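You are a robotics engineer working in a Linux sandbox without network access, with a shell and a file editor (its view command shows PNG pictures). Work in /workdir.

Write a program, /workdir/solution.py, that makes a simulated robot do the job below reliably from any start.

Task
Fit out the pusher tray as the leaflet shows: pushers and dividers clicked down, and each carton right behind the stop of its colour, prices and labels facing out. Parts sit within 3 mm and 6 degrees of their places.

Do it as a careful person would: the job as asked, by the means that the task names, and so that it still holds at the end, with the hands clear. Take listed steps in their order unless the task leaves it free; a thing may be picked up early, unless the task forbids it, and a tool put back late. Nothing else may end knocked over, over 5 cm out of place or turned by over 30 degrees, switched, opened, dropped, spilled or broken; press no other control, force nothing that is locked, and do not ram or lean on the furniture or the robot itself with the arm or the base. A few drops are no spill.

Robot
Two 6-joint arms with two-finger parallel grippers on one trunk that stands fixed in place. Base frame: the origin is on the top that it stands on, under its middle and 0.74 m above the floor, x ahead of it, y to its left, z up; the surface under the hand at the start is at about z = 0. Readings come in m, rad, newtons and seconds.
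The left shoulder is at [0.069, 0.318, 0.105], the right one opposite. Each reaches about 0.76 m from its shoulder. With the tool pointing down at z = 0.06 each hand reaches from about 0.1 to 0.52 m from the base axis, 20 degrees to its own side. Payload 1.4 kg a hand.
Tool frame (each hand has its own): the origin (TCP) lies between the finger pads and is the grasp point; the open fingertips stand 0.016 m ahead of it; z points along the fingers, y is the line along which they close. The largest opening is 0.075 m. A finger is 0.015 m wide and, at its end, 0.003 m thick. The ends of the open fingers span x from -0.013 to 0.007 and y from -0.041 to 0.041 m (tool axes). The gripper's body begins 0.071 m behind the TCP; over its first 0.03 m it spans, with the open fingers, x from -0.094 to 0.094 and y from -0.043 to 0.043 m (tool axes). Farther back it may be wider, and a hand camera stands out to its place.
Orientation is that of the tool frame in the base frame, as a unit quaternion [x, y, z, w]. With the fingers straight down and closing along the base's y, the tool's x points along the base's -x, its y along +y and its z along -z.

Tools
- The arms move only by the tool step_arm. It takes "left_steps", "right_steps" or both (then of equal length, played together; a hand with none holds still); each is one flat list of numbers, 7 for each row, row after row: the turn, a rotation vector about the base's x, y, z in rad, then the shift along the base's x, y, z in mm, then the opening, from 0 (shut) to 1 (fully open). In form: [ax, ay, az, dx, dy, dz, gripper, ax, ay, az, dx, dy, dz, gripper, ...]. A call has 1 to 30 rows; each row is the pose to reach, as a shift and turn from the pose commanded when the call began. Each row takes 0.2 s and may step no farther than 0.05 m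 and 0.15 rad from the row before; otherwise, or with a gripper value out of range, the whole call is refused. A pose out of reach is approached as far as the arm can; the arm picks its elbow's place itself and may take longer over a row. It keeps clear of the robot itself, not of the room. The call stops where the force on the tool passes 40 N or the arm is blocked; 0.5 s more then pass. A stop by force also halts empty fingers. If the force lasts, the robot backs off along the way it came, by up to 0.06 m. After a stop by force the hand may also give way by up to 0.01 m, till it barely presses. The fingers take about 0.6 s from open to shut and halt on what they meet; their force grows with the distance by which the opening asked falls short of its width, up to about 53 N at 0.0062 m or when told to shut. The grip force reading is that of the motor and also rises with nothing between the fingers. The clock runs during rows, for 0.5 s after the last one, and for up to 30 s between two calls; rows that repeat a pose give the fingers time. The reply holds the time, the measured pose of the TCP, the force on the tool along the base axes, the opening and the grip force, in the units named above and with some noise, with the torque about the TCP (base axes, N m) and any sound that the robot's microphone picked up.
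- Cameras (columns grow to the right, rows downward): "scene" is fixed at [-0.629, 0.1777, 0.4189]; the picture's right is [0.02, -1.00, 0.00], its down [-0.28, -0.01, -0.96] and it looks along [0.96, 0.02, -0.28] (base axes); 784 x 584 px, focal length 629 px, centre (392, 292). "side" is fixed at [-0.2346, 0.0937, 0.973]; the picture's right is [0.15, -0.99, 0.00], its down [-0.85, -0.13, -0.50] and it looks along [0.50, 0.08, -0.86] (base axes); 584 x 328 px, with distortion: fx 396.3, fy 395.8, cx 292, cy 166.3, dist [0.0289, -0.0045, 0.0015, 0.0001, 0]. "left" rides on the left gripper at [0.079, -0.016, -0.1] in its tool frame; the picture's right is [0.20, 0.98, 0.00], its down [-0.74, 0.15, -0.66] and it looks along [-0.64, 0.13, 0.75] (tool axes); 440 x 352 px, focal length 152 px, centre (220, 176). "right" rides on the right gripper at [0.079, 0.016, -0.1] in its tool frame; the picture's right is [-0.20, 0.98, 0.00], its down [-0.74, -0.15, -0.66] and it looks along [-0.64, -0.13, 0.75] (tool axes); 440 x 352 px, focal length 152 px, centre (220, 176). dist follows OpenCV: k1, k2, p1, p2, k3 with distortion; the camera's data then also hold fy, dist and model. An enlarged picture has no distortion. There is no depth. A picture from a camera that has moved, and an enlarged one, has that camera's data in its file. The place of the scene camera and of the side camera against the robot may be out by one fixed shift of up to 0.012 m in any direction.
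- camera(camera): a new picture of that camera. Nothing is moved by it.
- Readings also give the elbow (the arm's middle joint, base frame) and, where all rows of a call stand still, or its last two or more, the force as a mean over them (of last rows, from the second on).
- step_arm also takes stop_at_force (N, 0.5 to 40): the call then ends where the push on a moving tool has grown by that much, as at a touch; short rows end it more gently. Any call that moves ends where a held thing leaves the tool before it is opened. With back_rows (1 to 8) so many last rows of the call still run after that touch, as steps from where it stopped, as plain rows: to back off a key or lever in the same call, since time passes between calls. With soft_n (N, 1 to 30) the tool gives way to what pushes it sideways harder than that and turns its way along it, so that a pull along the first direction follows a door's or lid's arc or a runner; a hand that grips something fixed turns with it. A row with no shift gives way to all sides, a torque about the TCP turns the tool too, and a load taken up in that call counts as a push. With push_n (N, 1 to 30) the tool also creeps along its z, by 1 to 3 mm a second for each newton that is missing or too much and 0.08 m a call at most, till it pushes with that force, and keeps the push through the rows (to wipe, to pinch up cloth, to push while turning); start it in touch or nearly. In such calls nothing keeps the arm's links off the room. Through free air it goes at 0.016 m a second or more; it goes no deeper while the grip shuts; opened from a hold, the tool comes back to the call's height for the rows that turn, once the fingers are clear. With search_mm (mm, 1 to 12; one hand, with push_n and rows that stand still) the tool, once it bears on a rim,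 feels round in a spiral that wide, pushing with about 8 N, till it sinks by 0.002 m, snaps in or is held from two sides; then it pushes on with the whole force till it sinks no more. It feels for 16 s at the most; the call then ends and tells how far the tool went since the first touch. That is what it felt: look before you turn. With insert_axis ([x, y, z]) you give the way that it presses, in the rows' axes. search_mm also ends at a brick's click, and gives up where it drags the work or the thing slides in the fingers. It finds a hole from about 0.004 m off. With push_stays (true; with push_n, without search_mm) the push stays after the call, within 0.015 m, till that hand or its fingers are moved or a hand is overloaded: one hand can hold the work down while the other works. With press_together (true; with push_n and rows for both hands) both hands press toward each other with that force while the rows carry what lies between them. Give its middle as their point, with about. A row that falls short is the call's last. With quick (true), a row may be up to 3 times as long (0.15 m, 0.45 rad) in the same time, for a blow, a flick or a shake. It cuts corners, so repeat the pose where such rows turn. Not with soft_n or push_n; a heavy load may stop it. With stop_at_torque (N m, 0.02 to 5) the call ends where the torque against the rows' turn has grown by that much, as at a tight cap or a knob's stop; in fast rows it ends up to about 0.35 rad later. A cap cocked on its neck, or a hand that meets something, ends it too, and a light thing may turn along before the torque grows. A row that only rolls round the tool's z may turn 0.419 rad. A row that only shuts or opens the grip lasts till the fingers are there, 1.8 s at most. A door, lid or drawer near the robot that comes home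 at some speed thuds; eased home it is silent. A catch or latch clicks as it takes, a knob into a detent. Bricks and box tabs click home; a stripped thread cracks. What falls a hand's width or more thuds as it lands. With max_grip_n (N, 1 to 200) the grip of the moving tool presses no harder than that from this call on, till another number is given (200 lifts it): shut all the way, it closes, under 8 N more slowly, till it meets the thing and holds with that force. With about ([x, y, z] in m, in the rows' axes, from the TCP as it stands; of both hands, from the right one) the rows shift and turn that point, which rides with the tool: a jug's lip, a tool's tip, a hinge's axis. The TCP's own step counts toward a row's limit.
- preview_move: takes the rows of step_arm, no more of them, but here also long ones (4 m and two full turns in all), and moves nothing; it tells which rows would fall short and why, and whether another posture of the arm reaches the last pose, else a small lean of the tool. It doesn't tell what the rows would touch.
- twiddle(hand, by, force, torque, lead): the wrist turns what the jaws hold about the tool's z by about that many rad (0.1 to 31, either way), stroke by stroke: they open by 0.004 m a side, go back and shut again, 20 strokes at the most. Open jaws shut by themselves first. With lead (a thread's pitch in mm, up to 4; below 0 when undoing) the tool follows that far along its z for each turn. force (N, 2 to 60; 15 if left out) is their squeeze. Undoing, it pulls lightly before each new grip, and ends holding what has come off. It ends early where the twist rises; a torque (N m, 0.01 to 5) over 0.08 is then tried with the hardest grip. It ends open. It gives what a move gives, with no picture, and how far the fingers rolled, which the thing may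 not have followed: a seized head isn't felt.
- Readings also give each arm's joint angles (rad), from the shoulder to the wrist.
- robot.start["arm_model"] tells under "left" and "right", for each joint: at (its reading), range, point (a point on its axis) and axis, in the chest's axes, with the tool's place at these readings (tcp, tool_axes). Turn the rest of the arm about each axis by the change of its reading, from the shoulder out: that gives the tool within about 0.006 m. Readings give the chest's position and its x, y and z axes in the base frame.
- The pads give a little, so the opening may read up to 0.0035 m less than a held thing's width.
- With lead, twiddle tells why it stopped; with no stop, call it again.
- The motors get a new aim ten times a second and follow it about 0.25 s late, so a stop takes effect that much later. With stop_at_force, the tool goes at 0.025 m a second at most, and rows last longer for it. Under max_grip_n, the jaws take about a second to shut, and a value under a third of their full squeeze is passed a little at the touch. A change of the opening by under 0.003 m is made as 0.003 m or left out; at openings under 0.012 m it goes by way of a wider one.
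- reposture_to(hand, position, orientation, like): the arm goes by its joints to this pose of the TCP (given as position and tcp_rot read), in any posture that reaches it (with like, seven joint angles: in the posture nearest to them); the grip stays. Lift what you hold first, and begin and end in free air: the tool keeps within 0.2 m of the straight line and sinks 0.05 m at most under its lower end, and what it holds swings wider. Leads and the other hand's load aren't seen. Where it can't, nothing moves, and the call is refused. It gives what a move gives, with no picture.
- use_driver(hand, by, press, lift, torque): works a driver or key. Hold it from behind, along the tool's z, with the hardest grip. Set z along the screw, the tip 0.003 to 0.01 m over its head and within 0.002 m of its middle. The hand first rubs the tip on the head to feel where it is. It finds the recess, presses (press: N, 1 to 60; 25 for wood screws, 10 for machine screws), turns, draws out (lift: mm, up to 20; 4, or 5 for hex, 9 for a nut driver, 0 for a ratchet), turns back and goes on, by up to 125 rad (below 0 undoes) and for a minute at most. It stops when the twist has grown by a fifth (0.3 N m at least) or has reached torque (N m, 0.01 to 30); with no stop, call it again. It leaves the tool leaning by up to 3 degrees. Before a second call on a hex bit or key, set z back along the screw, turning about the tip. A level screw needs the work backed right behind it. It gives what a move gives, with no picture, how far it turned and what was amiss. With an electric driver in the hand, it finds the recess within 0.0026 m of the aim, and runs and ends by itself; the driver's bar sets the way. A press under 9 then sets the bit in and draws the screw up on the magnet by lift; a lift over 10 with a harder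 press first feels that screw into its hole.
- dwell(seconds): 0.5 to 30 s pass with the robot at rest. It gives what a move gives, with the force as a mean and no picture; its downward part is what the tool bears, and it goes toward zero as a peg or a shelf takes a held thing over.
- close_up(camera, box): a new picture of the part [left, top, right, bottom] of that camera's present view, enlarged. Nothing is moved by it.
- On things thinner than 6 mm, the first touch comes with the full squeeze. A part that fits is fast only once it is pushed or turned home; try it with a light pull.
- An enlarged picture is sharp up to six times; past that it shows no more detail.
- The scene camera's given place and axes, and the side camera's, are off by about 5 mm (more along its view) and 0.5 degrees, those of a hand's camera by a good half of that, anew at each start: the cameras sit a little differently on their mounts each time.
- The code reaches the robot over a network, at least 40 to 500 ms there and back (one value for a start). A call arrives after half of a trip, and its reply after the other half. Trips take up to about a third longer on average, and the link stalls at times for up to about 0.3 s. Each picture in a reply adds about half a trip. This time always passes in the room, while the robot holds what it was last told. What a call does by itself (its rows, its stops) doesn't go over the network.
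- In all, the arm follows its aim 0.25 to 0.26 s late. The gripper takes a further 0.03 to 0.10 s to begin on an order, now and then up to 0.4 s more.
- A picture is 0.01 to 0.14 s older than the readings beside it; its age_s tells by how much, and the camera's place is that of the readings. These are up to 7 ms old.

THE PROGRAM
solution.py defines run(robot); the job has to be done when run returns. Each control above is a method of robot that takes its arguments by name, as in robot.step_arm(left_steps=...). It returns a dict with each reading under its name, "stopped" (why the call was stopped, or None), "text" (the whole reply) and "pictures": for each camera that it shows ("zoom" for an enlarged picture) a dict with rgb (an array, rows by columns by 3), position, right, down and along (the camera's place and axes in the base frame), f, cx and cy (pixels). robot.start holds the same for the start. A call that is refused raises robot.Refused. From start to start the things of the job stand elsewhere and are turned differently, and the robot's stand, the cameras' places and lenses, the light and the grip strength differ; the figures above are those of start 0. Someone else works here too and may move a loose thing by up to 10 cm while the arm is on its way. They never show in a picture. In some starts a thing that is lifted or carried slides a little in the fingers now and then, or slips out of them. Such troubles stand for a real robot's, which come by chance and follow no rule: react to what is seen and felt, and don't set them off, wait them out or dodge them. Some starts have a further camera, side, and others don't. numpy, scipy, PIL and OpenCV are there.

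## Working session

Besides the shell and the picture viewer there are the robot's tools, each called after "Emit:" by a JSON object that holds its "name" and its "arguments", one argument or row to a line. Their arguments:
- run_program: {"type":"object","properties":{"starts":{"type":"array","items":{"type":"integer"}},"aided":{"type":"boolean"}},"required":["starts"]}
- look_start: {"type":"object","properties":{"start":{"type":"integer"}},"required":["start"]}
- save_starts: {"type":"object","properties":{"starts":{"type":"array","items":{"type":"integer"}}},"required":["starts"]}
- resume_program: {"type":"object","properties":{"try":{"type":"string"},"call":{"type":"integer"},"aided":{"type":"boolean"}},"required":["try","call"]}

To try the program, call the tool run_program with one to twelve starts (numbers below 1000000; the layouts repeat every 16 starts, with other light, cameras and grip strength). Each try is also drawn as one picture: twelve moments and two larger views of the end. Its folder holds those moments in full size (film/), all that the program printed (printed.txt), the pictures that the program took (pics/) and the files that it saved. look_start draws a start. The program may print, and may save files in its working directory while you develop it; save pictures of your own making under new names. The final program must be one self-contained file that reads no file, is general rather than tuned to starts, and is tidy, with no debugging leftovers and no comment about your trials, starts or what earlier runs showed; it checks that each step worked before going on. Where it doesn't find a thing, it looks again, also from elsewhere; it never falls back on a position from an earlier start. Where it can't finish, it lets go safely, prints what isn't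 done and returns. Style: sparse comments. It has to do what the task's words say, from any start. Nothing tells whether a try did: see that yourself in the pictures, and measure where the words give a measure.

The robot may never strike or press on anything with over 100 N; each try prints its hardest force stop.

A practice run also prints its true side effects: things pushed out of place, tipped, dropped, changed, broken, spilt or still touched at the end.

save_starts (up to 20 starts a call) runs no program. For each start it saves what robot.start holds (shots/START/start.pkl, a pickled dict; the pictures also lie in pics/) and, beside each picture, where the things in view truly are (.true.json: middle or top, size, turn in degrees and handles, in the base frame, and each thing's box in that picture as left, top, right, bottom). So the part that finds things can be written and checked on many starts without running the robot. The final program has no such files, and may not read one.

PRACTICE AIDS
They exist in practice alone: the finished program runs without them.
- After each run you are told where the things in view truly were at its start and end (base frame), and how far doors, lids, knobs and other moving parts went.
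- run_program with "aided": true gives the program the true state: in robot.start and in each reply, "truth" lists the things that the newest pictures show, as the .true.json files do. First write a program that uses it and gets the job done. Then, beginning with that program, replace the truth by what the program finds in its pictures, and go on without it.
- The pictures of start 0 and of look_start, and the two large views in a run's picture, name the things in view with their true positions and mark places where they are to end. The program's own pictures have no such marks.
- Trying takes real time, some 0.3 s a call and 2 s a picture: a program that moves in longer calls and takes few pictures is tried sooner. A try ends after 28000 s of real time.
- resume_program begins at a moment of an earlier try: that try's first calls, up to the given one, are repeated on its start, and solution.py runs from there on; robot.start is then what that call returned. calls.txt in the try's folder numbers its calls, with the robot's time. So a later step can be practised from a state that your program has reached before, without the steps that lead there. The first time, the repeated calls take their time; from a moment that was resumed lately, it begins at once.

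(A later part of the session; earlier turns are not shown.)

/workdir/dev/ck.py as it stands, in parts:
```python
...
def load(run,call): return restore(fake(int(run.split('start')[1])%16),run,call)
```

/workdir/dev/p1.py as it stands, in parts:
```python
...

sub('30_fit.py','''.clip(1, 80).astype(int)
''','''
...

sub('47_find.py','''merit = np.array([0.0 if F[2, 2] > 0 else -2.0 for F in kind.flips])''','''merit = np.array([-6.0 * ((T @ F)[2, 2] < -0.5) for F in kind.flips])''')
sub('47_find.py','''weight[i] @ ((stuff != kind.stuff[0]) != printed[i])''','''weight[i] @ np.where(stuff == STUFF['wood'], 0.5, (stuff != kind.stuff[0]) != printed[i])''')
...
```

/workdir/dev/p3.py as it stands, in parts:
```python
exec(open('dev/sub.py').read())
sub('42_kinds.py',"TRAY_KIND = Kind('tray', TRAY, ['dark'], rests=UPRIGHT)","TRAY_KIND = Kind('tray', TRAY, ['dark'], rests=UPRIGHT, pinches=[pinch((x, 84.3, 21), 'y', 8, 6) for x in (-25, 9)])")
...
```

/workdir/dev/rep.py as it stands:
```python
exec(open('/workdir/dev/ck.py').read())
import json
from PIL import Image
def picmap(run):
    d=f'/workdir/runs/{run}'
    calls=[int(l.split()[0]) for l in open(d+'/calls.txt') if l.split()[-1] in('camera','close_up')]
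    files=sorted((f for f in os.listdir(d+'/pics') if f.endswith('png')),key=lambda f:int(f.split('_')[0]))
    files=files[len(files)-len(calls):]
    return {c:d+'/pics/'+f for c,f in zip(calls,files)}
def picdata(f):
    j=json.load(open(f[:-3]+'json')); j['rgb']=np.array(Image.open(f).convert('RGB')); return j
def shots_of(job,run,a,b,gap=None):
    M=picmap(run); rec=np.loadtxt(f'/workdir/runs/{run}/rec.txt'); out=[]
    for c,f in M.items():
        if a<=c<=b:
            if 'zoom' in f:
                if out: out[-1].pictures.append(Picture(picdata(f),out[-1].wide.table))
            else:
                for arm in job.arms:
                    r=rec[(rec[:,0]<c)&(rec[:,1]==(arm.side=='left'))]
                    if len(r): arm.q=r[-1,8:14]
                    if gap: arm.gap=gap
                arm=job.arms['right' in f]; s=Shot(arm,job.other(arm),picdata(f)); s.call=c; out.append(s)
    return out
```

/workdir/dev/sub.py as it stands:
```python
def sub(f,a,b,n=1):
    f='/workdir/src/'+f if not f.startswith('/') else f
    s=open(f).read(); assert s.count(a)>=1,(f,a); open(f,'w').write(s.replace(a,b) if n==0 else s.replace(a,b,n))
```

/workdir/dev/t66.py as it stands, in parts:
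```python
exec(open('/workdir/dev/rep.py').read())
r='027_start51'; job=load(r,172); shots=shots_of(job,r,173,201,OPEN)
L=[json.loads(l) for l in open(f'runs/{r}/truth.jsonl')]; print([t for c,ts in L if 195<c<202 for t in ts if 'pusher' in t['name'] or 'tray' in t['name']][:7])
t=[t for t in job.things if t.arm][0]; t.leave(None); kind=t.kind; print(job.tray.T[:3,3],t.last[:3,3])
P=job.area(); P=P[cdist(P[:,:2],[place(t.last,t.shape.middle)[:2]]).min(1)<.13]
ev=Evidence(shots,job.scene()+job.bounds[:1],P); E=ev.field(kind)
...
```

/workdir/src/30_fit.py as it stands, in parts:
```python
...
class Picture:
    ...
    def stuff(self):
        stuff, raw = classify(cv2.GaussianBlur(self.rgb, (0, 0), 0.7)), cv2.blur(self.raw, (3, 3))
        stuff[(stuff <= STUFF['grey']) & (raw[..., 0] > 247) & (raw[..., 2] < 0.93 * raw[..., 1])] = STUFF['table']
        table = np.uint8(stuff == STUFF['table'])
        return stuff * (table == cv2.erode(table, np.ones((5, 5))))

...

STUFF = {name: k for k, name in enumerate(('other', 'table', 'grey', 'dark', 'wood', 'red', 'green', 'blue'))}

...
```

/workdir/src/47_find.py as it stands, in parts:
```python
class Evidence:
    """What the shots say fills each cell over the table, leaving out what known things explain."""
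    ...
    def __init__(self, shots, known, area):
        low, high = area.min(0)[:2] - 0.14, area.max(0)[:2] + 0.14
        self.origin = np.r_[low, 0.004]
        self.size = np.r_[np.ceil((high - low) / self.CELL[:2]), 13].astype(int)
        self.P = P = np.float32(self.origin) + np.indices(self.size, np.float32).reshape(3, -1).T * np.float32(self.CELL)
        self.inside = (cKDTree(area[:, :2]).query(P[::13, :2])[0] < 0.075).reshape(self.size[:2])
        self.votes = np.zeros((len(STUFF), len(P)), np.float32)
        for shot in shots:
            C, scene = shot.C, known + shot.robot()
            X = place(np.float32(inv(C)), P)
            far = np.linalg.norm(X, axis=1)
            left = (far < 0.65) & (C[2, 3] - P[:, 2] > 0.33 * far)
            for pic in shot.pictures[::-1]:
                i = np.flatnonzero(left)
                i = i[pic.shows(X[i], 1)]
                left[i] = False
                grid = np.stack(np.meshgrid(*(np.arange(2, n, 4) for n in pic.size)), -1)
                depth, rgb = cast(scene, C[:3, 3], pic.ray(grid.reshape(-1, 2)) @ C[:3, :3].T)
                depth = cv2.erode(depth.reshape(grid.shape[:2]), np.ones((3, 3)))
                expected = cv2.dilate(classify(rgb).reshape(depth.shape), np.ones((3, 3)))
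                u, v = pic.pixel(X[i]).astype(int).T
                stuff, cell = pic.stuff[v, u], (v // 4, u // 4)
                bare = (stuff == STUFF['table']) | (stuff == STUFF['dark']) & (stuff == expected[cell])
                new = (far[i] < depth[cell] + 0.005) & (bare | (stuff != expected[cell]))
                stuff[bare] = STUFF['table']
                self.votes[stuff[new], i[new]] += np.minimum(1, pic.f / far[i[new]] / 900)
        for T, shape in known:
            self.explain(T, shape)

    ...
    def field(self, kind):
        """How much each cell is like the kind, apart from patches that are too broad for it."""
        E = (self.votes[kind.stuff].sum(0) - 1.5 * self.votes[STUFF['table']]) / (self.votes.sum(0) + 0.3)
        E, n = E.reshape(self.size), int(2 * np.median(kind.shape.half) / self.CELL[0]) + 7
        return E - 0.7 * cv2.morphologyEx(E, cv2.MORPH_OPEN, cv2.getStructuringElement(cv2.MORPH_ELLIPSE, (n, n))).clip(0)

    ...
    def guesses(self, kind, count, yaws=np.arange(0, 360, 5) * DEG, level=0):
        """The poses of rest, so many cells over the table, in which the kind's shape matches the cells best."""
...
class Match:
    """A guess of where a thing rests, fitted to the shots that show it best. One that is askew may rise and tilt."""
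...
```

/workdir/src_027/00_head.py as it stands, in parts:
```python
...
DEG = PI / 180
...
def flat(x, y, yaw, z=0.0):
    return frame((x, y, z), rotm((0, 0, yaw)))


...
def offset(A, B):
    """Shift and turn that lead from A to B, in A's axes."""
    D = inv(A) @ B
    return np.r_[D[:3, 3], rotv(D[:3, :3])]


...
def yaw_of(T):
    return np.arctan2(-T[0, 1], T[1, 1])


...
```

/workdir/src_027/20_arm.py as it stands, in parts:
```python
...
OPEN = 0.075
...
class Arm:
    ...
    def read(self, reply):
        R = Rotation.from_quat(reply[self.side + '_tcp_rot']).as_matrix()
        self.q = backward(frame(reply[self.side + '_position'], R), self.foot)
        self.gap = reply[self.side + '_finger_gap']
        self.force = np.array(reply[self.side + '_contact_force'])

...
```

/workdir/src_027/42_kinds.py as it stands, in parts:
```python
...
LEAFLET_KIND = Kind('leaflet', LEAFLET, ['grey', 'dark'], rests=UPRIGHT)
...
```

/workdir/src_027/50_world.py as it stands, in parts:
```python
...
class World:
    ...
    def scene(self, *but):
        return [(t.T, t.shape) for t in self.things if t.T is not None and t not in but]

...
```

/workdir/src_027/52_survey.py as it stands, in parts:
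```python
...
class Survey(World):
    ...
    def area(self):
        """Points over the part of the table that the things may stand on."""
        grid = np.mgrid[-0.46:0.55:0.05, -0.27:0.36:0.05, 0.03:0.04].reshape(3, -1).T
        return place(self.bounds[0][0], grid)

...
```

```bash
cd /workdir; python3 - <<'E'
s=open('dev/t66.py').read()
s=s.replace("; shots=shots_of(job,r,173,201,OPEN)","").replace("P=job.area()","shots=shots_of(job,r,173,201,OPEN); P=job.area()")
open('dev/t66.py','w').write(s)
E
python3 dev/t66.py | tail -22
```

```text
[513.5 -67.2  15.7] [ 0.   0.4 -0.9] -35 0.07 -> [511.8 -70.4  15.7] [ 0.   0.4 -0.9] 0.18 0.04
[510.5 -65.4  15.7] [ 0.   0.4 -0.9] -45 0.08 -> [509.9 -69.4  15.7] [ 0.   0.4 -0.9] 0.19 0.08
[347.3  58.8  17.2] [1. 0. 0.] 42 0.04 -> [346.6  60.2  17.2] [1. 0. 0.] 0.41 -0.01
[326.9  70.2  17.2] [1. 0. 0.] 32 0.05 -> [325.4  69.4  17.2] [1. 0. 0.] 0.17 0.01
[524.6  -6.4  15.7] [ 0.   0.4 -0.9] -165 -0.00 -> [523.4 -11.2  15.7] [ 0.   0.4 -0.9] 0.14 -0.03
[508.9 -15.1  15.7] [ 0.   0.4 -0.9] -145 0.02 -> [507.8 -13.7  15.7] [ 0.   0.4 -0.9] 0.12 -0.04
[511.6 -23.   31.7] [ 0.   0.4 -0.9] -155 0.12 -> [511.3 -23.4  25.1] [-0.1  0.4 -0.9] 0.17 0.00
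[519.6 -11.4  31.7] [ 0.   0.4 -0.9] -165 0.08 -> [520.  -13.4  27.4] [-0.1  0.4 -0.9] 0.12 0.08
[514.8 -15.6  31.7] [ 0.   0.4 -0.9] -125 0.09 -> [511.8 -21.   37.1] [-0.1  0.4 -0.9] 0.20 0.00
[505.5 -70.4  31.7] [ 0.   0.4 -0.9] -45 0.11 -> [509.1 -72.1  33.6] [-0.1  0.5 -0.9] 0.27 0.14
[282.9 137.6  68.6] [ 0.  -0.7 -0.7] -125 -0.15 -> [285.7 141.2  67.1] [-0.1 -0.7 -0.7] 0.17 -0.19
[383.7  65.9  68.6] [ 0.  -0.7 -0.7] 60 -0.10 -> [383.1  62.2  69.4] [ 0.1 -0.7 -0.7] 0.16 -0.18
[522.1 -92.9  77.4] [ 0.9  0.4 -0.2] 137 0.42 -> [521.2 -91.3  78.8] [ 0.9  0.3 -0.1] 0.20 0.36
[520.3 -94.8  93.8] [0.8 0.4 0.5] 137 0.42 -> [525.  -97.6  88.1] [0.8 0.4 0.4] 0.19 0.35
[540.3 -74.7  73.7] [ 1.   0.3 -0.1] 136 0.31 -> [535.9 -78.2  79.1] [ 0.9  0.3 -0.1] 0.15 0.29
[539.5 -76.6  81.7] [ 0.9  0.4 -0. ] 137 0.30 -> [533.6 -81.8  90.8] [0.9 0.4 0.1] 0.20 0.16
[551.7 -61.8  72.4] [1.  0.1 0.2] 138 0.29 -> [553.5 -58.4  73.6] [0.9 0.  0.3] 0.19 0.21
[510.4 -97.3 141.1] [-1.   0.2  0.1] -48 0.26 -> [509.1 -98.2 142.4] [-1.   0.2  0.1] 0.16 0.24
[496.2 -91.8  48.5] [-0.   0.7 -0.7] -44 0.25 -> [502.8 -93.6  44.6] [-0.1  0.7 -0.7] 0.19 0.20
[506.1 -26.2  40.4] [-0.3  0.5 -0.8] -149 0.23 -> [507.5 -29.1  39.6] [-0.3  0.5 -0.8] 0.15 0.17
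[509.9 -89.5  37.3] [-0.   0.6 -0.8] -40 0.21 -> [516.7 -92.   34.4] [-0.1  0.5 -0.8] 0.22 0.06
[510.1 -25.6  43.7] [ 0.   0.6 -0.8] -161 0.21 -> [506.6 -30.9  45.9] [-0.   0.6 -0.8] 0.12 0.07
```

View /tmp/a.png

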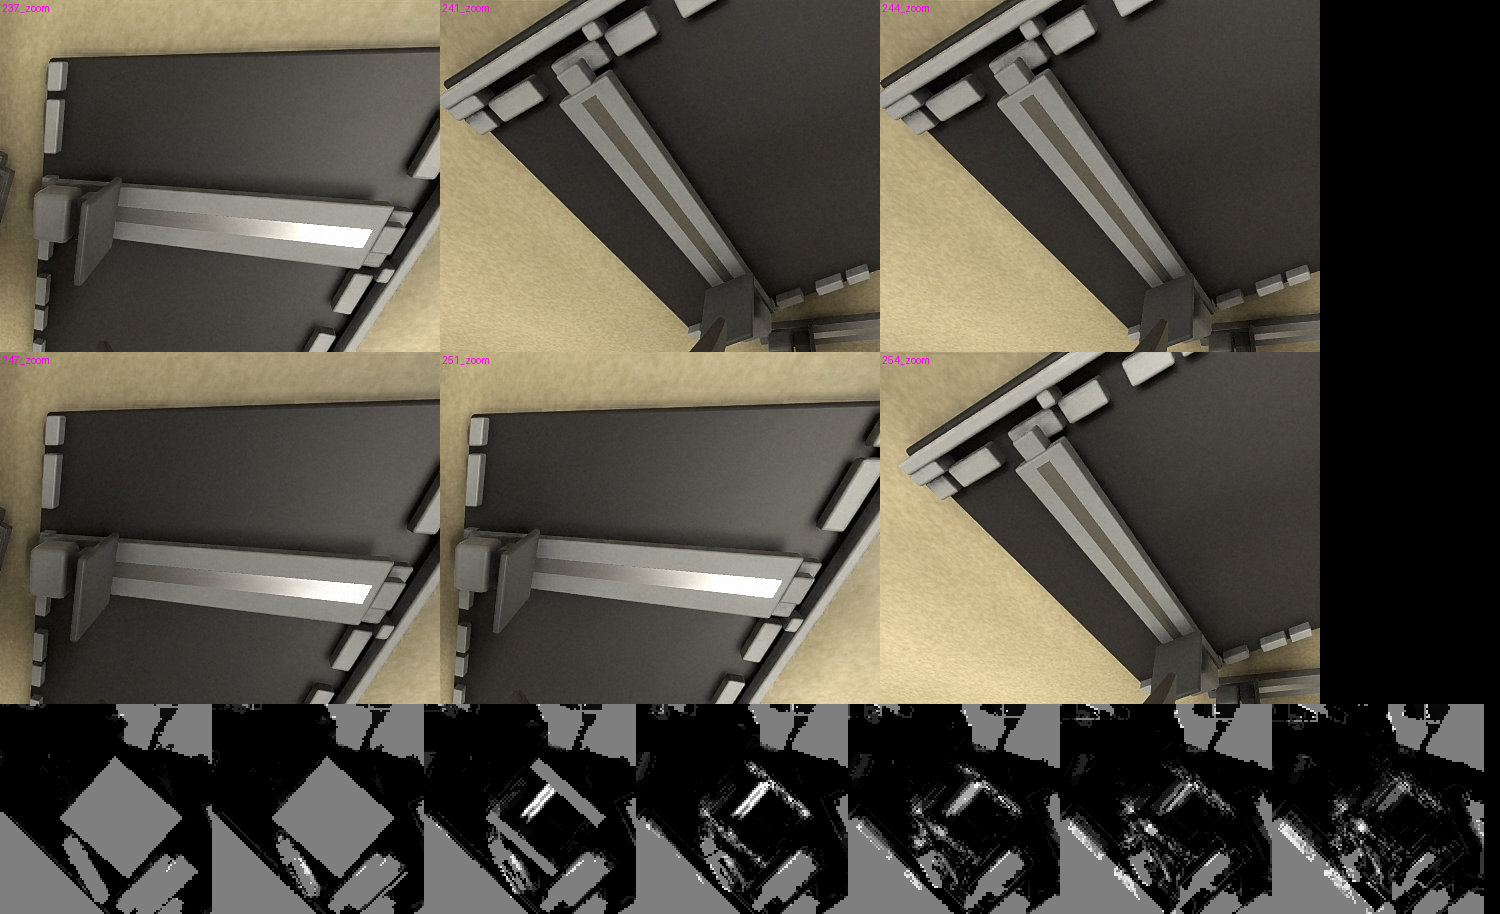

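```bash
cd /workdir; python3 - <<'E'
exec(open('dev/sub.py').read())
sub('30_fit.py',"('other', 'table', 'grey', 'dark', 'wood', 'red', 'green', 'blue')","('other', 'table', 'grey', 'dark', 'unchanged', 'wood', 'red', 'green', 'blue')")
sub('47_find.py',"""                bare = (stuff == STUFF['table']) | (stuff == STUFF['dark']) & (stuff == expected[cell])
                new = (far[i] < depth[cell] + 0.005) & (bare | (stuff != expected[cell]))
                stuff[bare] = STUFF['table']
""","""                stuff[(stuff == STUFF['dark']) & (stuff == expected[cell])] = STUFF['unchanged']
                new = (far[i] < depth[cell] + 0.005) & ((stuff == STUFF['table']) | (stuff != expected[cell]))
""")
sub('47_find.py',"""        E = (self.votes[kind.stuff].sum(0) - 1.5 * self.votes[STUFF['table']]) / (self.votes.sum(0) + 0.3)
""","""        against = self.votes[STUFF['table']] + self.votes[STUFF['unchanged']] * (0.1 if STUFF['dark'] in kind.stuff else 1)
        E = (self.votes[kind.stuff].sum(0) - 1.5 * against) / (self.votes.sum(0) + 0.3)
""")
E
python3 dev/t66.py | tail -22; cat > dev/t67.py <<'E'
exec(open('/workdir/dev/rep.py').read())
import time
for r in sys.argv[1:]:
    c=sorted(int(f[:-4]) for f in os.listdir(f'/workdir/runs/{r}/ck'))[1]
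    job=load(r,c); old=job.leaflet.T
    L=[t for l in open(f'/workdir/runs/{r}/truth.jsonl') for t in json.loads(l)[1] if t['name']=='leaflet']
    if not L: continue
    X=flat(*L[0]['centre'][:2],L[0]['yaw']*DEG)
    shots=[s for s in shots_of(job,r,1,min(c,150),OPEN) if len(s.pictures)==3]
    for t in job.things[1:]: t.spot=None; t.last=None
    ev=Evidence(shots,job.scene()+job.bounds[:1],job.area()); k=LEAFLET_KIND
    G=ev.guesses(k, 10, yaw_of(job.tray.T) + np.arange(-20, 21, 2.5) * DEG)
    f=lambda T:(offset(X,T)*U)[[0,1,5]]
    print(r,'old',old is not None and f(old),'guess',*[f(T) for T in G[:4]])
    print('     ',*['%s %.2f'%(f(m.T),m.score) for m in sorted((Match(k,T,shots,job.scene(),14) for T in G),key=lambda m:-m.score)[:3]])
E
python3 dev/t67.py 027_start51 027_start53 027_start49 027_start54 > /tmp/o1 & python3 dev/t67.py 027_start55 027_start56 027_start63 026_start41; wait; cat /tmp/o1
```

```text
[345.   86.5  15.7] [ 0.   0.4 -0.9] 55 0.26 -> [346.2  84.6  15.7] [ 0.   0.4 -0.9] 0.21 0.24
[338.2  78.6  15.7] [ 0.   0.4 -0.9] 45 0.23 -> [340.6  77.   15.7] [ 0.   0.4 -0.9] 0.16 0.18
[351.3  89.7  15.7] [ 0.   0.4 -0.9] 65 0.19 -> [352.1  89.4  15.7] [ 0.   0.4 -0.9] 0.15 0.16
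[345.9  91.   15.7] [ 0.   0.4 -0.9] 35 0.22 -> [344.6  95.3  15.7] [ 0.   0.4 -0.9] 0.23 0.21
[513.5 -67.2  15.7] [ 0.   0.4 -0.9] -35 0.07 -> [511.8 -70.4  15.7] [ 0.   0.4 -0.9] 0.18 0.04
[370.7  39.9  52.6] [ 0.  -0.7 -0.7] -95 0.06 -> [370.   40.4  52.6] [ 0.  -0.7 -0.7] 0.15 0.05
[383.7  65.9  68.6] [ 0.  -0.7 -0.7] 60 0.26 -> [383.1  62.2  69.4] [ 0.1 -0.7 -0.7] 0.16 0.19
[394.9  50.8  68.6] [ 0.  -0.7 -0.7] 50 0.21 -> [394.3  48.9  67.4] [ 0.  -0.7 -0.7] 0.18 0.17
[284.9 140.1  68.6] [ 0.  -0.7 -0.7] -130 0.11 -> [287.4 141.2  66. ] [-0.1 -0.7 -0.7] 0.18 0.06
[377.6  58.5  68.6] [ 0.  -0.7 -0.7] 45 0.20 -> [379.9  57.7  65.6] [ 0.1 -0.7 -0.7] 0.15 0.19
[292.2 156.4  68.6] [ 0.  -0.7 -0.7] -145 0.12 -> [292.9 154.6  66.4] [-0.  -0.7 -0.7] 0.15 0.13
[344.4 145.9  33.2] [1. 0. 0.] 142 0.23 -> [343.2 145.3  30.8] [1. 0. 0.] 0.27 0.17
[521.4 -93.1  78.3] [ 0.9  0.4 -0.2] 137 0.44 -> [518.6 -92.9  81.6] [ 0.9  0.4 -0.2] 0.22 0.36
[522.  -92.7  76.1] [ 1.   0.3 -0.1] 137 0.40 -> [523.1 -94.6  79. ] [ 1.   0.3 -0.1] 0.20 0.37
[522.3 -94.4 102.6] [1.  0.2 0.1] 140 0.38 -> [526.7 -94.8  99.8] [1.  0.2 0. ] 0.19 0.26
[357.4  77.9  61.5] [0.1 0.  1. ] 49 0.37 -> [359.   76.4  58.6] [0.  0.1 1. ] 0.35 0.28
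[364.   81.2  62.3] [-0.1 -0.1  1. ] 53 0.36 -> [362.7  80.8  59.7] [-0.2 -0.   1. ] 0.34 0.28
[335.7  62.9  43. ] [1.  0.1 0.1] 37 0.35 -> [333.8  61.5  40.2] [1. 0. 0.] 0.15 0.27
[369.   97.1  50.9] [-0.9 -0.   0.4] 52 0.31 -> [370.6  97.2  48.8] [-0.8  0.   0.5] 0.22 0.26
[349.  146.2  40.3] [ 0.9  0.1 -0.3] 146 0.29 -> [349.7 146.1  27.7] [ 1.   0.2 -0.2] 0.27 0.18
[370.4  74.5  77. ] [-0.  -0.8 -0.5] 56 0.26 -> [367.4  74.8  74. ] [ 0.  -0.8 -0.5] 0.20 0.20
[514.6 -95.5 100.7] [-1.   0.1  0.1] -49 0.26 -> [514.8 -95.4  98.4] [-1.   0.1  0.1] 0.17 0.17
027_start55 old [-14.7 -23.6 -20.9] guess [-3.3 33.3 -4. ] [22.2 28.2 -1.5] [ 0.1 41.2 13.5] [14.2 35.   8.5]
      [-2.  36.9 -2.9] 0.35 [20.4 38.2 -2. ] 0.29 [64.2 36.  -0.7] 0.27
027_start56 old [-28.6 -20.   -0.1] guess [-23.3  14.5   2.8] [ 6.2 15.2  0.3] [41.7 16.8  2.8] [17.  21.3  5.3]
      [ 2.2 11.8 -3.5] 0.27 [ 3.1 21.2  1.6] 0.25 [-24.3  17.8  -1.1] 0.21
027_start63 old [-16.7  27.4  -0.3] guess [14.2 32.2  1.3] [-40.9  38.7   3.8] [-33.4  47.4  21.3] [ 11.4  15.  -16.2]
      [-25.6  38.7   2.4] 0.31 [  1.4   0.3 -13.3] 0.24 [-73.2  36.8   2.8] 0.22
026_start41 old [ 4.  -7.7 -3.3] guess [ 6.9  6.1 -9. ] [38.7  2.  -9. ] [-13.4  13.6  13.5] [-0.8 25.7  3.5]
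      [ -9.2 -14.6  -0.4] 0.62 [ 5.9  4.4 -7. ] 0.34 [24.1 11.8 -9.7] 0.33
027_start51 old [  3.7 -19.7  -0. ] guess [-4.4 27.9 15.7] [-5.2  5.7 10.7] [-7.2 46.6 20.7] [ 7.6 32.6  3.2]
      [-4.   3.2  7. ] 0.26 [ 42.7 -15.7  -1.1] 0.25 [ 4.8 33.2  1.7] 0.24
027_start53 old False guess [-0.5 -7.7 -9.7] [28.9 30.8 12.8] [ 2.6 19.4  5.3] [ 3.9 20.8 12.8]
      [ 67.5 -18.6   0. ] 0.36 [  0.8 -15.1  -6. ] 0.25 [ 6.9 12.2  5. ] 0.21
027_start49 old [  0.8 -16.4  -0.9] guess [ -2.7 -19.   -3.5] [ 22.8 -18.7  -1. ] [ 47.3 -24.   -3.5] [  8.8 -12.9   4. ]
      [  1.3 -20.6   0.4] 0.75 [  2.  -20.9   1. ] 0.71 [  1.4 -17.3  -0.6] 0.71
027_start54 old [  0.6 -20.3   0.6] guess [22.7  3.9  1.7] [-1.5 -0.1  4.2] [18.5 -7.6 -3.3] [27.8 23.9 14.2]
      [  4.4 -11.4  -2.4] 0.50 [  2.  -14.2   3.2] 0.43 [17.9 -8.3  3.4] 0.31
```

```bash
cd /workdir; wc -l src/*.py; cat src/00_head.py src/10_solids.py src/12_parts.py src/14_robot.py src/20_arm.py
```

```text
   106 src/00_head.py
    73 src/10_solids.py
    61 src/12_parts.py
    21 src/14_robot.py
   230 src/20_arm.py
   203 src/30_fit.py
    71 src/35_adjust.py
   102 src/40_space.py
   128 src/42_kinds.py
    67 src/45_shot.py
   133 src/47_find.py
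   121 src/50_world.py
   319 src/52_survey.py
   222 src/55_plan.py
   366 src/60_hands.py
   166 src/70_job.py
  2389 total
"""Fits out the pusher tray: pushers, dividers, lane stops, then cartons."""
import heapq
import itertools
import re
from contextlib import suppress
from functools import cached_property, lru_cache

import cv2
import numpy as np
from scipy.linalg import block_diag
from scipy.sparse.csgraph import dijkstra
from scipy.spatial import ConvexHull, cKDTree
from scipy.spatial.distance import cdist
from scipy.spatial.transform import Rotation

PI = np.pi
MM = 0.001
DEG = PI / 180
UP = np.array([0.0, 0.0, 1.0])
inv = np.linalg.inv


class Trouble(Exception):
    """A step did not work out; the caller may look again and retry."""


class Stuck(Trouble):
    """No part can be moved as things are believed to stand."""


class NoWay(Trouble):
    """No collision-free route was found; nothing has moved."""


# ---------------------------------------------------------------- frames

def rotm(w):
    return cv2.Rodrigues(np.asarray(w, float))[0]


def rotv(R):
    return Rotation.from_matrix(R).as_rotvec()


def frame(p=(0, 0, 0), R=None):
    T = np.eye(4)
    T[:3, 3] = p
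    if R is not None:
        T[:3, :3] = R
    return T


def shift(x=0.0, y=0.0, z=0.0):
    return frame((x, y, z))


def turn(x=0.0, y=0.0, z=0.0):
    return frame(R=rotm((x, y, z)))


def flat(x, y, yaw, z=0.0):
    return frame((x, y, z), rotm((0, 0, yaw)))


def place(T, P):
    return np.asarray(P) @ T[:3, :3].T + T[:3, 3]


def carried(poses, P):
    return P @ poses[..., :3, :3].swapaxes(-1, -2) + poses[..., None, :3, 3]


def shifted(poses, d):
    poses = poses + np.zeros(np.shape(d)[:-1] + (1, 1))
    poses[..., :3, 3] += d
    return poses


def nudge(d):
    return frame(d[:3], rotm(d[3:]))


def offset(A, B):
    """Shift and turn that lead from A to B, in A's axes."""
    D = inv(A) @ B
    return np.r_[D[:3, 3], rotv(D[:3, :3])]


def apart(A, B):
    d = offset(A, B)
    return np.linalg.norm(d[:3]), np.linalg.norm(d[3:])


def blend(A, B, t):
    w = rotv(B[:3, :3] @ A[:3, :3].T)
    return frame(A[:3, 3] + t * (B[:3, 3] - A[:3, 3]), rotm(t * w) @ A[:3, :3])


def yaw_of(T):
    return np.arctan2(-T[0, 1], T[1, 1])


def unit(v):
    return v / (np.linalg.norm(v, axis=-1, keepdims=True) + 1e-12)


# ---------------------------------------------------------------- shapes

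TABLE = (205, 185, 135)
RAIL, BLACK, GREY, DARK, PALE = (175, 175, 168), (50, 48, 45), (140, 142, 137), (95, 96, 92), (215, 208, 185)
WOOD, PAPER = (175, 115, 55), (245, 232, 205)
PAINT = {'red': (205, 45, 30), 'green': (35, 135, 50), 'blue': (40, 90, 165)}


class Solid:
    """A convex piece (corners in mm) with rounded edges and a colour."""

    def __init__(self, corners, bevel=0.0, rgb=BLACK):
        self.corners = np.array(corners, float) * MM
        self.bevel, self.rgb = bevel * MM, rgb
        planes = ConvexHull(self.corners).equations
        self.planes = planes[np.unique(np.round(planes * (1, 1, 1, 100), 3) + 0.0, axis=0, return_index=True)[1]]

    def edges(self):
        """Rows of: both ends (on the rounding's axis), both faces' normals, radius."""
        on = np.abs(self.corners @ self.planes[:, :3].T + self.planes[:, 3]) < 1e-6
        for i, j in itertools.combinations(range(len(self.planes)), 2):
            ends = self.corners[on[:, i] & on[:, j]]
            if len(ends) < 2 or np.linalg.norm(ends[0] - ends[-1]) < 1.5 * MM:
                continue
            m, n = self.planes[i, :3], self.planes[j, :3]
            sink = self.bevel * (m + n) / (1 + m @ n)
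            trim = self.bevel * unit(ends[-1] - ends[0])
            if m @ n < 0.7:
                yield np.r_[ends[0] - sink + trim, ends[-1] - sink - trim, m, n, self.bevel]


def box(x0, x1, y0, y1, z0, z1, bevel=0.0, rgb=BLACK):
    return Solid(list(itertools.product((x0, x1), (y0, y1), (z0, z1))), bevel, rgb)


def prism(radius, z0, z1):
    return Solid([(radius * np.cos(a), radius * np.sin(a), z) for a in np.arange(8) * PI / 4 for z in (z0, z1)])


class Shape:
    def __init__(self, solids, grain=0.01):
        self.solids, self.grain = solids, grain
        most = max(len(s.planes) for s in solids)
        self.planes = np.array([np.resize(s.planes, (most, 4)) for s in solids], np.float32)
        self.rgb = np.array([s.rgb for s in solids], float)
        self.edges = np.array([e for s in solids for e in s.edges()])
        self.corners = np.vstack([s.corners for s in solids])
        self.half = np.ptp(self.corners, axis=0).astype(np.float32) / 2
        self.middle = self.corners.min(0).astype(np.float32) + self.half
        self.radius = np.linalg.norm(self.corners - self.middle, axis=1).max()

    def distance(self, P):
        """How far points are from the shape (a lower bound outside, negative inside)."""
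        d = np.asarray(P, np.float32) @ self.planes[..., :3].transpose(1, 2, 0) + self.planes[..., 3].T[:, None]
        return d.max(0).min(1)

    def skin(self, step):
        """Points all over the surface."""
        points = []
        for s in self.solids:
            for tri in s.corners[ConvexHull(s.corners).simplices]:
                n = int(np.ceil(np.linalg.norm(tri - tri[[1, 2, 0]], axis=1).max() / step * 1.5))
                w = np.array([(i, j, n - i - j) for i in range(n + 1) for j in range(n + 1 - i)]) / n
                points.append(w @ tri)
        P = np.vstack([self.corners] + points)
        P = P[self.distance(P) > -0.3 * MM]
        return P[np.unique(np.round(P / step), axis=0, return_index=True)[1]]

    @cached_property
    def points(self):
        return self.skin(self.grain).astype(np.float32)


WIDTH = {'red': 44, 'green': 52, 'blue': 60}
LANES = ('red', 'green', 'blue')
FLOOR = 12.3
POCKETS = (-0.078, 0.0, 0.078)


def lane_places():
    """Where the dividers and the middles of the lanes lie across the tray (mm)."""
    walls = np.cumsum([0] + [WIDTH[c] + 8.3 for c in LANES])
    walls -= walls[-1] / 2
    return walls, (walls[1:] + walls[:-1]) / 2


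def tray_shape():
    walls, lanes = lane_places()
    notches = sorted([(x, 3.9) for x in walls] + [(x, 13) for x in lanes])
    xs = [-104.5] + [x + s * w / 2 for x, w in notches for s in (-1, 1)] + [104.5]
    solids = [box(-106, 106, -100, 92, 0.5, FLOOR, 2, BLACK), box(-104.5, 104.5, -98, -93.1, FLOOR, 26, 1, RAIL)]
    for x0, x1 in zip(xs[::2], xs[1::2]):
        solids += [box(x0, x1, s * 80.3, s * 88.3, FLOOR, 22, 1, RAIL) for s in (-1, 1)]
    for x0, x1 in zip([-104.5, *(walls[1:] - 3.5)], [*(walls[:-1] + 3.5), 104.5]):
        solids.append(box(x0, x1, -93.1, -88.3, FLOOR, 26, 1, RAIL))
    return Shape(solids)


def pusher_shape():
    return Shape([box(-14, 14, -79.3, 79.3, 0, 10, 1.5, GREY), box(-6, 6, -87, -79.3, 0, 10, 1.5, GREY),
                  box(-6, 6, 79.3, 87, 0, 10, 1.5, GREY), box(-12.3, 12.3, 56, 76.5, 10, 34, 4, GREY),
                  box(-18.6, 18.6, 35.8, 39.5, 11, 70, 1.2, DARK), box(-8, 8, 39.5, 50, 11, 30, 1.2, DARK)])


def divider_shape():
    arc = [(75 + 12 * np.cos(a), 40 + 12 * np.sin(a)) for a in np.linspace(0, PI / 2, 4)] + [(87, 0)]
    plate = Solid([(x, s * y, z) for x in (-1.5, 1.5) for y, z in arc for s in (-1, 1)], 0.5, PALE)
    return Shape([plate, box(-7, 7, -79.3, 79.3, 0, 6, 1, RAIL)])


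TRAY, PUSHER, DIVIDER = tray_shape(), pusher_shape(), divider_shape()
STOPS = {c: Shape([box(-w / 2, w / 2, -2, 2, 0, 44, 1, PAINT[c])]) for c, w in WIDTH.items()}
CARTONS = {c: Shape([box(-w / 2, w / 2, -15, 15, 0, 96, 0.5, PAINT[c])]) for c, w in WIDTH.items()}


def holder_shape():
    solids = [box(-120, 120, -30, 30, 0, 12, 1.5, WOOD)]
    for (x, w), s in itertools.product(((-78, 25), (0, 30), (78, 25)), (-1, 1)):
        solids += [box(x - w - 4.6, x + w + 4.6, s * 2.6, s * 6.6, 12, 24, 0.5, WOOD),
                   box(x + s * (w + 0.6), x + s * (w + 4.6), -2.6, 2.6, 12, 24, 0.5, WOOD)]
    return Shape(solids)


def wedge(x0, x1, section, rgb=BLACK):
    return Shape([Solid([(x, y, z) for x in (x0, x1) for y, z in section], 0, rgb)], 0.02)


HOLDER = holder_shape()
LEAFLET = wedge(-210, 210, ((-76, 2), (74, 262), (74, 2)), PAPER)
LEAFLET_BULK = wedge(-222, 222, ((-84, 0), (74, 274), (190, 274), (190, 0)))
LEAFLET_ZONE = wedge(-370, 260, ((155, 0), (310, 275), (450, 275), (450, 0)))
WALL = Shape([box(-1500, 1500, 425, 600, 0, 1500)])


def finger_shape(s):
    def slab(z0, x0, y0, z1, x1, y1):
        return Solid([(x, s * y, z) for z, xs, ys in ((z0, x0, y0), (z1, x1, y1)) for x in (xs, 7) for y in (0, ys)])
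    return Shape([slab(16, -11, 3, -10, -30, 6), slab(-10, -30, 6, -52, -80, 23), slab(-48, -100, 24, -72, -100, 24)], 0.007)


def fingers(T, gap):
    return [(shifted(T, T[..., :3, 1] * np.expand_dims(s * gap / 2, -1)), FINGERS[s]) for s in (-1, 1)]


FINGERS = {s: finger_shape(s) for s in (-1, 1)}
PALM = Shape([box(-92, 14, -44, 44, -100, -60), box(-78, -10, -34, 34, -170, -100)], 0.016)
CAMERA = Shape([box(-16, 22, -19, 19, -24, 12), box(-95, -16, -20, 20, -34, -6)], 0.012)
LINKS = [Shape([box(-33, 33, -38, 38, -35, 200), box(-36, 36, -50, 50, 200, 300)], 0.03),
         Shape([box(-95, 35, -50, 50, -35, 55), box(-92, -28, -36, 36, 55, 278)], 0.03),
         Shape([box(-92, 35, -38, 38, -32, 108)], 0.025)]
ARM_FOOT = Shape([prism(48, 0, 70), box(-42, 42, -104, 104, 0, 6)])
MAST = [(np.eye(4), Shape([prism(56, 0, 42), prism(46, 42, 90)])),
        (shift(z=0.09) @ turn(y=-0.37), Shape([prism(32, 0, 720)]))]


# ---------------------------------------------------------------- arms

SHOULDER, UPPER, FORE, WRIST, BEND = (0.02, 0.1052), 0.264, 0.2522, 0.074, 0.2403
TOOL = np.array([0.044, 0.0, 0.1663])
LOW = np.array([-2.57, -1.5, 0.1, -1.535, 0.1, -2.06])
HIGH = np.array([2.57, 2.0, 3.0, 1.535, 3.04, 2.06])
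STICTION = np.array([0.7, 1.1, 1.3, -1.5, 1.2, 1.1]) * DEG
STIFFNESS = np.array([80, 80, 80, 10, 10, 10])
SHAKE = (1, 1, -1, -1)
OPEN = 0.075


def spin(axis, a):
    R = np.zeros(np.shape(a) + (3, 3))
    i, j = (axis + 1) % 3, (axis + 2) % 3
    R[..., axis, axis] = 1
    R[..., i, i] = R[..., j, j] = np.cos(a)
    R[..., j, i] = np.sin(a)
    R[..., i, j] = -R[..., j, i]
    return R


def forward(q):
    """Poses of the upper arm, the forearm, the wrist and the tool over the arm's foot."""
    lean = np.cumsum(q[..., 1:4], -1)
    spans = np.stack([np.sin(lean - (0, BEND, 0)), np.cos(lean - (0, BEND, 0))], -1) * [[UPPER], [FORE], [WRIST]]
    r, z = np.moveaxis(np.cumsum(np.concatenate([0 * spans[..., :1, :] + SHOULDER, spans], -2), -2), -1, 0)
    T = np.zeros(q.shape[:-1] + (4, 4, 4))
    T[..., :3, :3, :3] = spin(2, q[..., :1]) @ spin(1, lean)
    T[..., 3, :3, :3] = T[..., 2, :3, :3] @ spin(0, q[..., 4] - PI / 2) @ spin(2, q[..., 5])
    T[..., 3] = np.stack([r * np.cos(q[..., :1]), r * np.sin(q[..., :1]), z, 1 + 0 * z], -1)
    T[..., 3, :3, 3] += T[..., 3, :3, :3] @ TOOL
    return np.moveaxis(T, -3, 0)


def backward(T, foot):
    """Joint angles for tool poses; out of reach the elbow comes out straight."""
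    w = T[..., :3, 3] - TOOL[0] * T[..., :3, 0] - TOOL[2] * T[..., :3, 2] - foot
    heading = np.arctan2(w[..., 1], w[..., 0])
    c, s = np.cos(heading), np.sin(heading)
    across = [c * T[..., 1, i] - s * T[..., 0, i] for i in range(3)]
    lean = np.arctan2(c * T[..., 0, 2] + s * T[..., 1, 2], T[..., 2, 2]) % (2 * PI)
    r = np.hypot(w[..., 0], w[..., 1]) - SHOULDER[0] - WRIST * np.sin(lean)
    z = w[..., 2] - SHOULDER[1] - WRIST * np.cos(lean)
    elbow = np.arccos(((r * r + z * z - UPPER ** 2 - FORE ** 2) / (2 * UPPER * FORE)).clip(-1, 1))
    shoulder = np.arctan2(r, z) - np.arctan2(FORE * np.sin(elbow), UPPER + FORE * np.cos(elbow))
    return np.stack([heading, shoulder, elbow + BEND, lean - shoulder - elbow - BEND,
                     np.arccos(across[2].clip(-1, 1)), np.arctan2(across[0], across[1])], -1)


def slack(q):
    """How far the joints are from their limits and from a straight elbow."""
    return np.minimum(np.minimum(q - LOW, HIGH - q).min(-1), 0.5 * (q[..., 2] - BEND - 0.3))


def camera_pose(data):
    R = np.array([data['right'], data['down'], data['along']], float).T
    return frame(data['position'], Rotation.from_matrix(R).as_matrix())


class Arm:
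    """One arm. Joint angles are as the motors read them; poses are true ones, as far as the trim knows.

    The trim holds six joint offsets, four sags, the camera's offset and the foot's shift."""

    def __init__(self, robot, side):
        self.robot, self.side = robot, side
        self.foot = np.array([0.06, 0.3 if side == 'left' else -0.3, 0.0])
        self.trim, self.tables = np.zeros(19), []
        self.opening, self.squeeze, self.load, self.heard = OPEN, 200, None, set()
        self.read(robot.start)
        self.aim = self.q
        self.mount = inv(self.tool()) @ camera_pose(robot.start['pictures'][side])

    def read(self, reply):
        R = Rotation.from_quat(reply[self.side + '_tcp_rot']).as_matrix()
        self.q = backward(frame(reply[self.side + '_position'], R), self.foot)
        self.gap = reply[self.side + '_finger_gap']
        self.force = np.array(reply[self.side + '_contact_force'])

    def error(self, q, trim):
        lean = np.sin(np.cumsum(q[..., 1:4], -1) - (0, BEND, 0)) * (0.5, 0.3, 0.12)
        weight = np.concatenate([0 * q[..., :1], np.cumsum(lean[..., ::-1], -1)[..., ::-1],
                                 -0.1 * np.cos(q[..., 4:5]), 0 * q[..., :1]], -1)
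        return trim[:6] + weight * np.r_[0, trim[6:10], 0]

    def chain(self, q, trim=None):
        trim = self.trim if trim is None else trim
        return frame(self.foot + trim[16:]) @ forward(q + self.error(q, trim))

    def tool(self, q=None):
        return self.chain(self.q if q is None else q)[3]

    def camera(self, q, trim=None):
        trim = self.trim if trim is None else trim
        return self.chain(q, trim)[3] @ self.mount @ nudge(trim[10:16])

    def hand(self, T, gap):
        return fingers(T, gap) + [(T, PALM), (T @ frame(self.mount[:3, 3]), CAMERA)]

    def body(self, q, gap):
        """The arm as [(pose, shape)]: the hand's four pieces, then the links."""
        *links, T = self.chain(q)
        return self.hand(T, gap) + list(zip(links, LINKS))

    def joints(self, T):
        q = backward(T, self.foot + self.trim[16:])
        return q - self.error(q - self.trim[:6], self.trim)

    def leaning(self, T, pivot):
        """Joint angles for tool poses, tilted outward about the pivot as far as the wrist needs."""
        for _ in range(4):
            q = self.joints(T)
            excess = np.maximum(q[..., 3] - 1.47, 0.2 * (BEND + 0.5 - q[..., 2]))
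            tilt = np.zeros(T.shape) + np.eye(4)
            tilt[..., :3, :3] = spin(2, q[..., 0]) @ spin(1, -excess.clip(0, 0.12)) @ spin(2, -q[..., 0])
            T = shifted(tilt @ shifted(T, -pivot), pivot)
        return self.joints(T)

    def give(self, force, point=(0, 0, 0)):
        """How far a force on a point of the tool bends each joint."""
        P = carried(self.tool(self.q + 1e-4 * np.eye(6)), np.array([point]))[:, 0]
        return (P - place(self.tool(), point)) @ force / 1e-4 / STIFFNESS

    def send(self, path, opening=None, squeeze=None):
        """Plays joint angles as rows, one each unless that is too long."""
        self.opening = self.opening if opening is None else opening
        options = {} if squeeze in (None, self.squeeze) else {'max_grip_n': squeeze}
        self.squeeze = squeeze or self.squeeze
        path = [self.aim, *np.clip(path, LOW, HIGH)]
        path = [q for start, end in zip(path, path[1:]) for q in self.steps(end, start, 0.047)]
        for i in range(0, len(path), 30):
            A, *poses = forward(np.array([self.aim, *path[i:i + 30]]))[3]
            rows = [np.r_[rotv(T[:3, :3] @ A[:3, :3].T), (T - A)[:3, 3] / MM, self.opening / OPEN] for T in poses]
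            reply = self.robot.step_arm(**{self.side + '_steps': np.ravel(rows).tolist()}, **options)
            self.read(reply)
            self.heard.update(re.findall(r'\b(?:snap|click|pop)\b', reply['text']))
            short = reply['stopped'] or 'out of reach' in reply['text']
            self.aim = self.q - self.give(self.force) if short else path[i:i + 30][-1]
            log_reply(self, reply)  #D
            if short:
                raise Trouble(f'the {self.side} arm did not get to the end of its move')

    @property
    def snapped(self):
        return bool(self.heard - {'pop'})

    def steps(self, q, start=None, stride=0.04):
        """Joint angles from the aim to q, finely enough for rows."""
        start = self.aim if start is None else start
        T = forward(np.linspace(start, q, 9))[3]
        n = 8 * max(max(np.divide(apart(A, B), (stride, 3 * stride))) for A, B in zip(T, T[1:]))
        return list(np.linspace(start, q, int(n) + 2)[1:])

    def move(self, waypoints, opening=None):
        path = [self.aim]
        for q in waypoints:
            path += self.steps(q, path[-1]) + [q]
        self.send(path[1:], opening)

    def relax(self):
        """Takes the strain off the joints."""
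        for _ in range(3):
            self.send([*np.linspace(self.aim, self.q, 5)[1:], self.q])
            if np.linalg.norm(self.force) < 10:
                break
            self.aim = self.q - self.give(self.force)

    def part(self, opening):
        self.relax()
        self.send([self.aim] * 4, opening)

    def holds(self, grasp):
        return max(grasp.width - 6 * MM, 0.9 * MM) < self.gap < grasp.width + 6 * MM

    def miss(self, T):
        """How far the load, or else the tool, is from where a tool pose would have it. Height counts for less."""
        P = place(self.load.grip, self.load.shape.corners) if self.load else np.zeros((1, 3))
        return np.linalg.norm((place(T, P) - place(self.tool(), P)) * (1, 1, 0.4), axis=1).max()

    def settle(self, T, within=1.2 * MM, tries=3):
        """Comes to rest at a pose nearby, in free air. A dying shake frees the joints from their friction."""
        q = self.joints(T)
        if slack(q) < -0.03:
            raise Trouble(f'the {self.side} arm is at the end of its range')
        shake = np.outer(np.linspace(1.5, 0.6, 22) * np.resize(SHAKE, 22), STICTION)
        for _ in range(tries):
            self.send([*self.steps(q, stride=0.02), *q + shake, q, q])
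            self.aim = (self.aim + self.q) / 2
            if self.miss(T) < within:
                break
        log('   settle', _, offset(T, self.tool()) * U, '%.1f' % (self.miss(T) * 1e3))  #D

    def creep(self, T, lead=0.0, stride=0.0015):
        """Goes straight and slowly to a pose, shaking the joints that have to move; lead is added to their aim."""
        A, B = self.tool(self.aim), self.tool(self.joints(T) + lead)
        n = int(max(np.divide(apart(A, B), (stride, 5 * stride)))) + 4
        path = self.joints(np.array([blend(A, B, t) for t in np.linspace(0, 1, n)]))
        way = np.tanh((path[-1] - path[0]) / (0.3 * DEG))
        shake = np.outer(np.resize(SHAKE, n)[::-1], np.abs(way) * STICTION * np.sign(way @ STICTION))
        self.send([*path + shake + 0.3 * way * np.abs(STICTION), path[-1], path[-1]])

    def creep_to(self, T, within=3 * MM):
        """Creeps, and once or twice more for what the arm has lagged."""
        lead = 0.0
        for _ in range(3):
            self.creep(T, lead)
            lead += 0.6 * (self.joints(T) - self.q)
            log('   creep', (self.tool() - T)[:3, 3] * 1e3, offset(T, self.tool())[3:] / DEG, 'lag', (self.tool() - self.tool(self.aim))[:3, 3] * 1e3, self.force)  #D
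            if apart(T, self.tool())[0] < within:
                return
            if apart(self.tool(self.aim), self.tool())[0] > 0.013:
                break
        if apart(T, self.tool())[0] > 0.007:
            raise Trouble(f'something is in the way of the {self.side} hand')

    def bear(self, point, most):
        """Presses down at a point ever harder, until something snaps or the force is reached, and eases off.

        Each joint is aimed beyond its place by just what the force bends it, so that the hand stays as it is."""
        start, give = self.q, self.give(UP, place(inv(self.tool()), point))
        with suppress(Trouble):
            for push in np.arange(9, most + 9, 4.5):
                self.send([*np.linspace(self.aim, start - push * give, 4)[1:], start - push * give])
                log('   bear', push, (self.tool() - self.tool(start))[:3, 3] * 1e3, (self.q - start) / DEG, self.force, self.heard)  #D
                if self.snapped or np.linalg.norm(self.force) > most - 3:
                    break
        self.relax()
```

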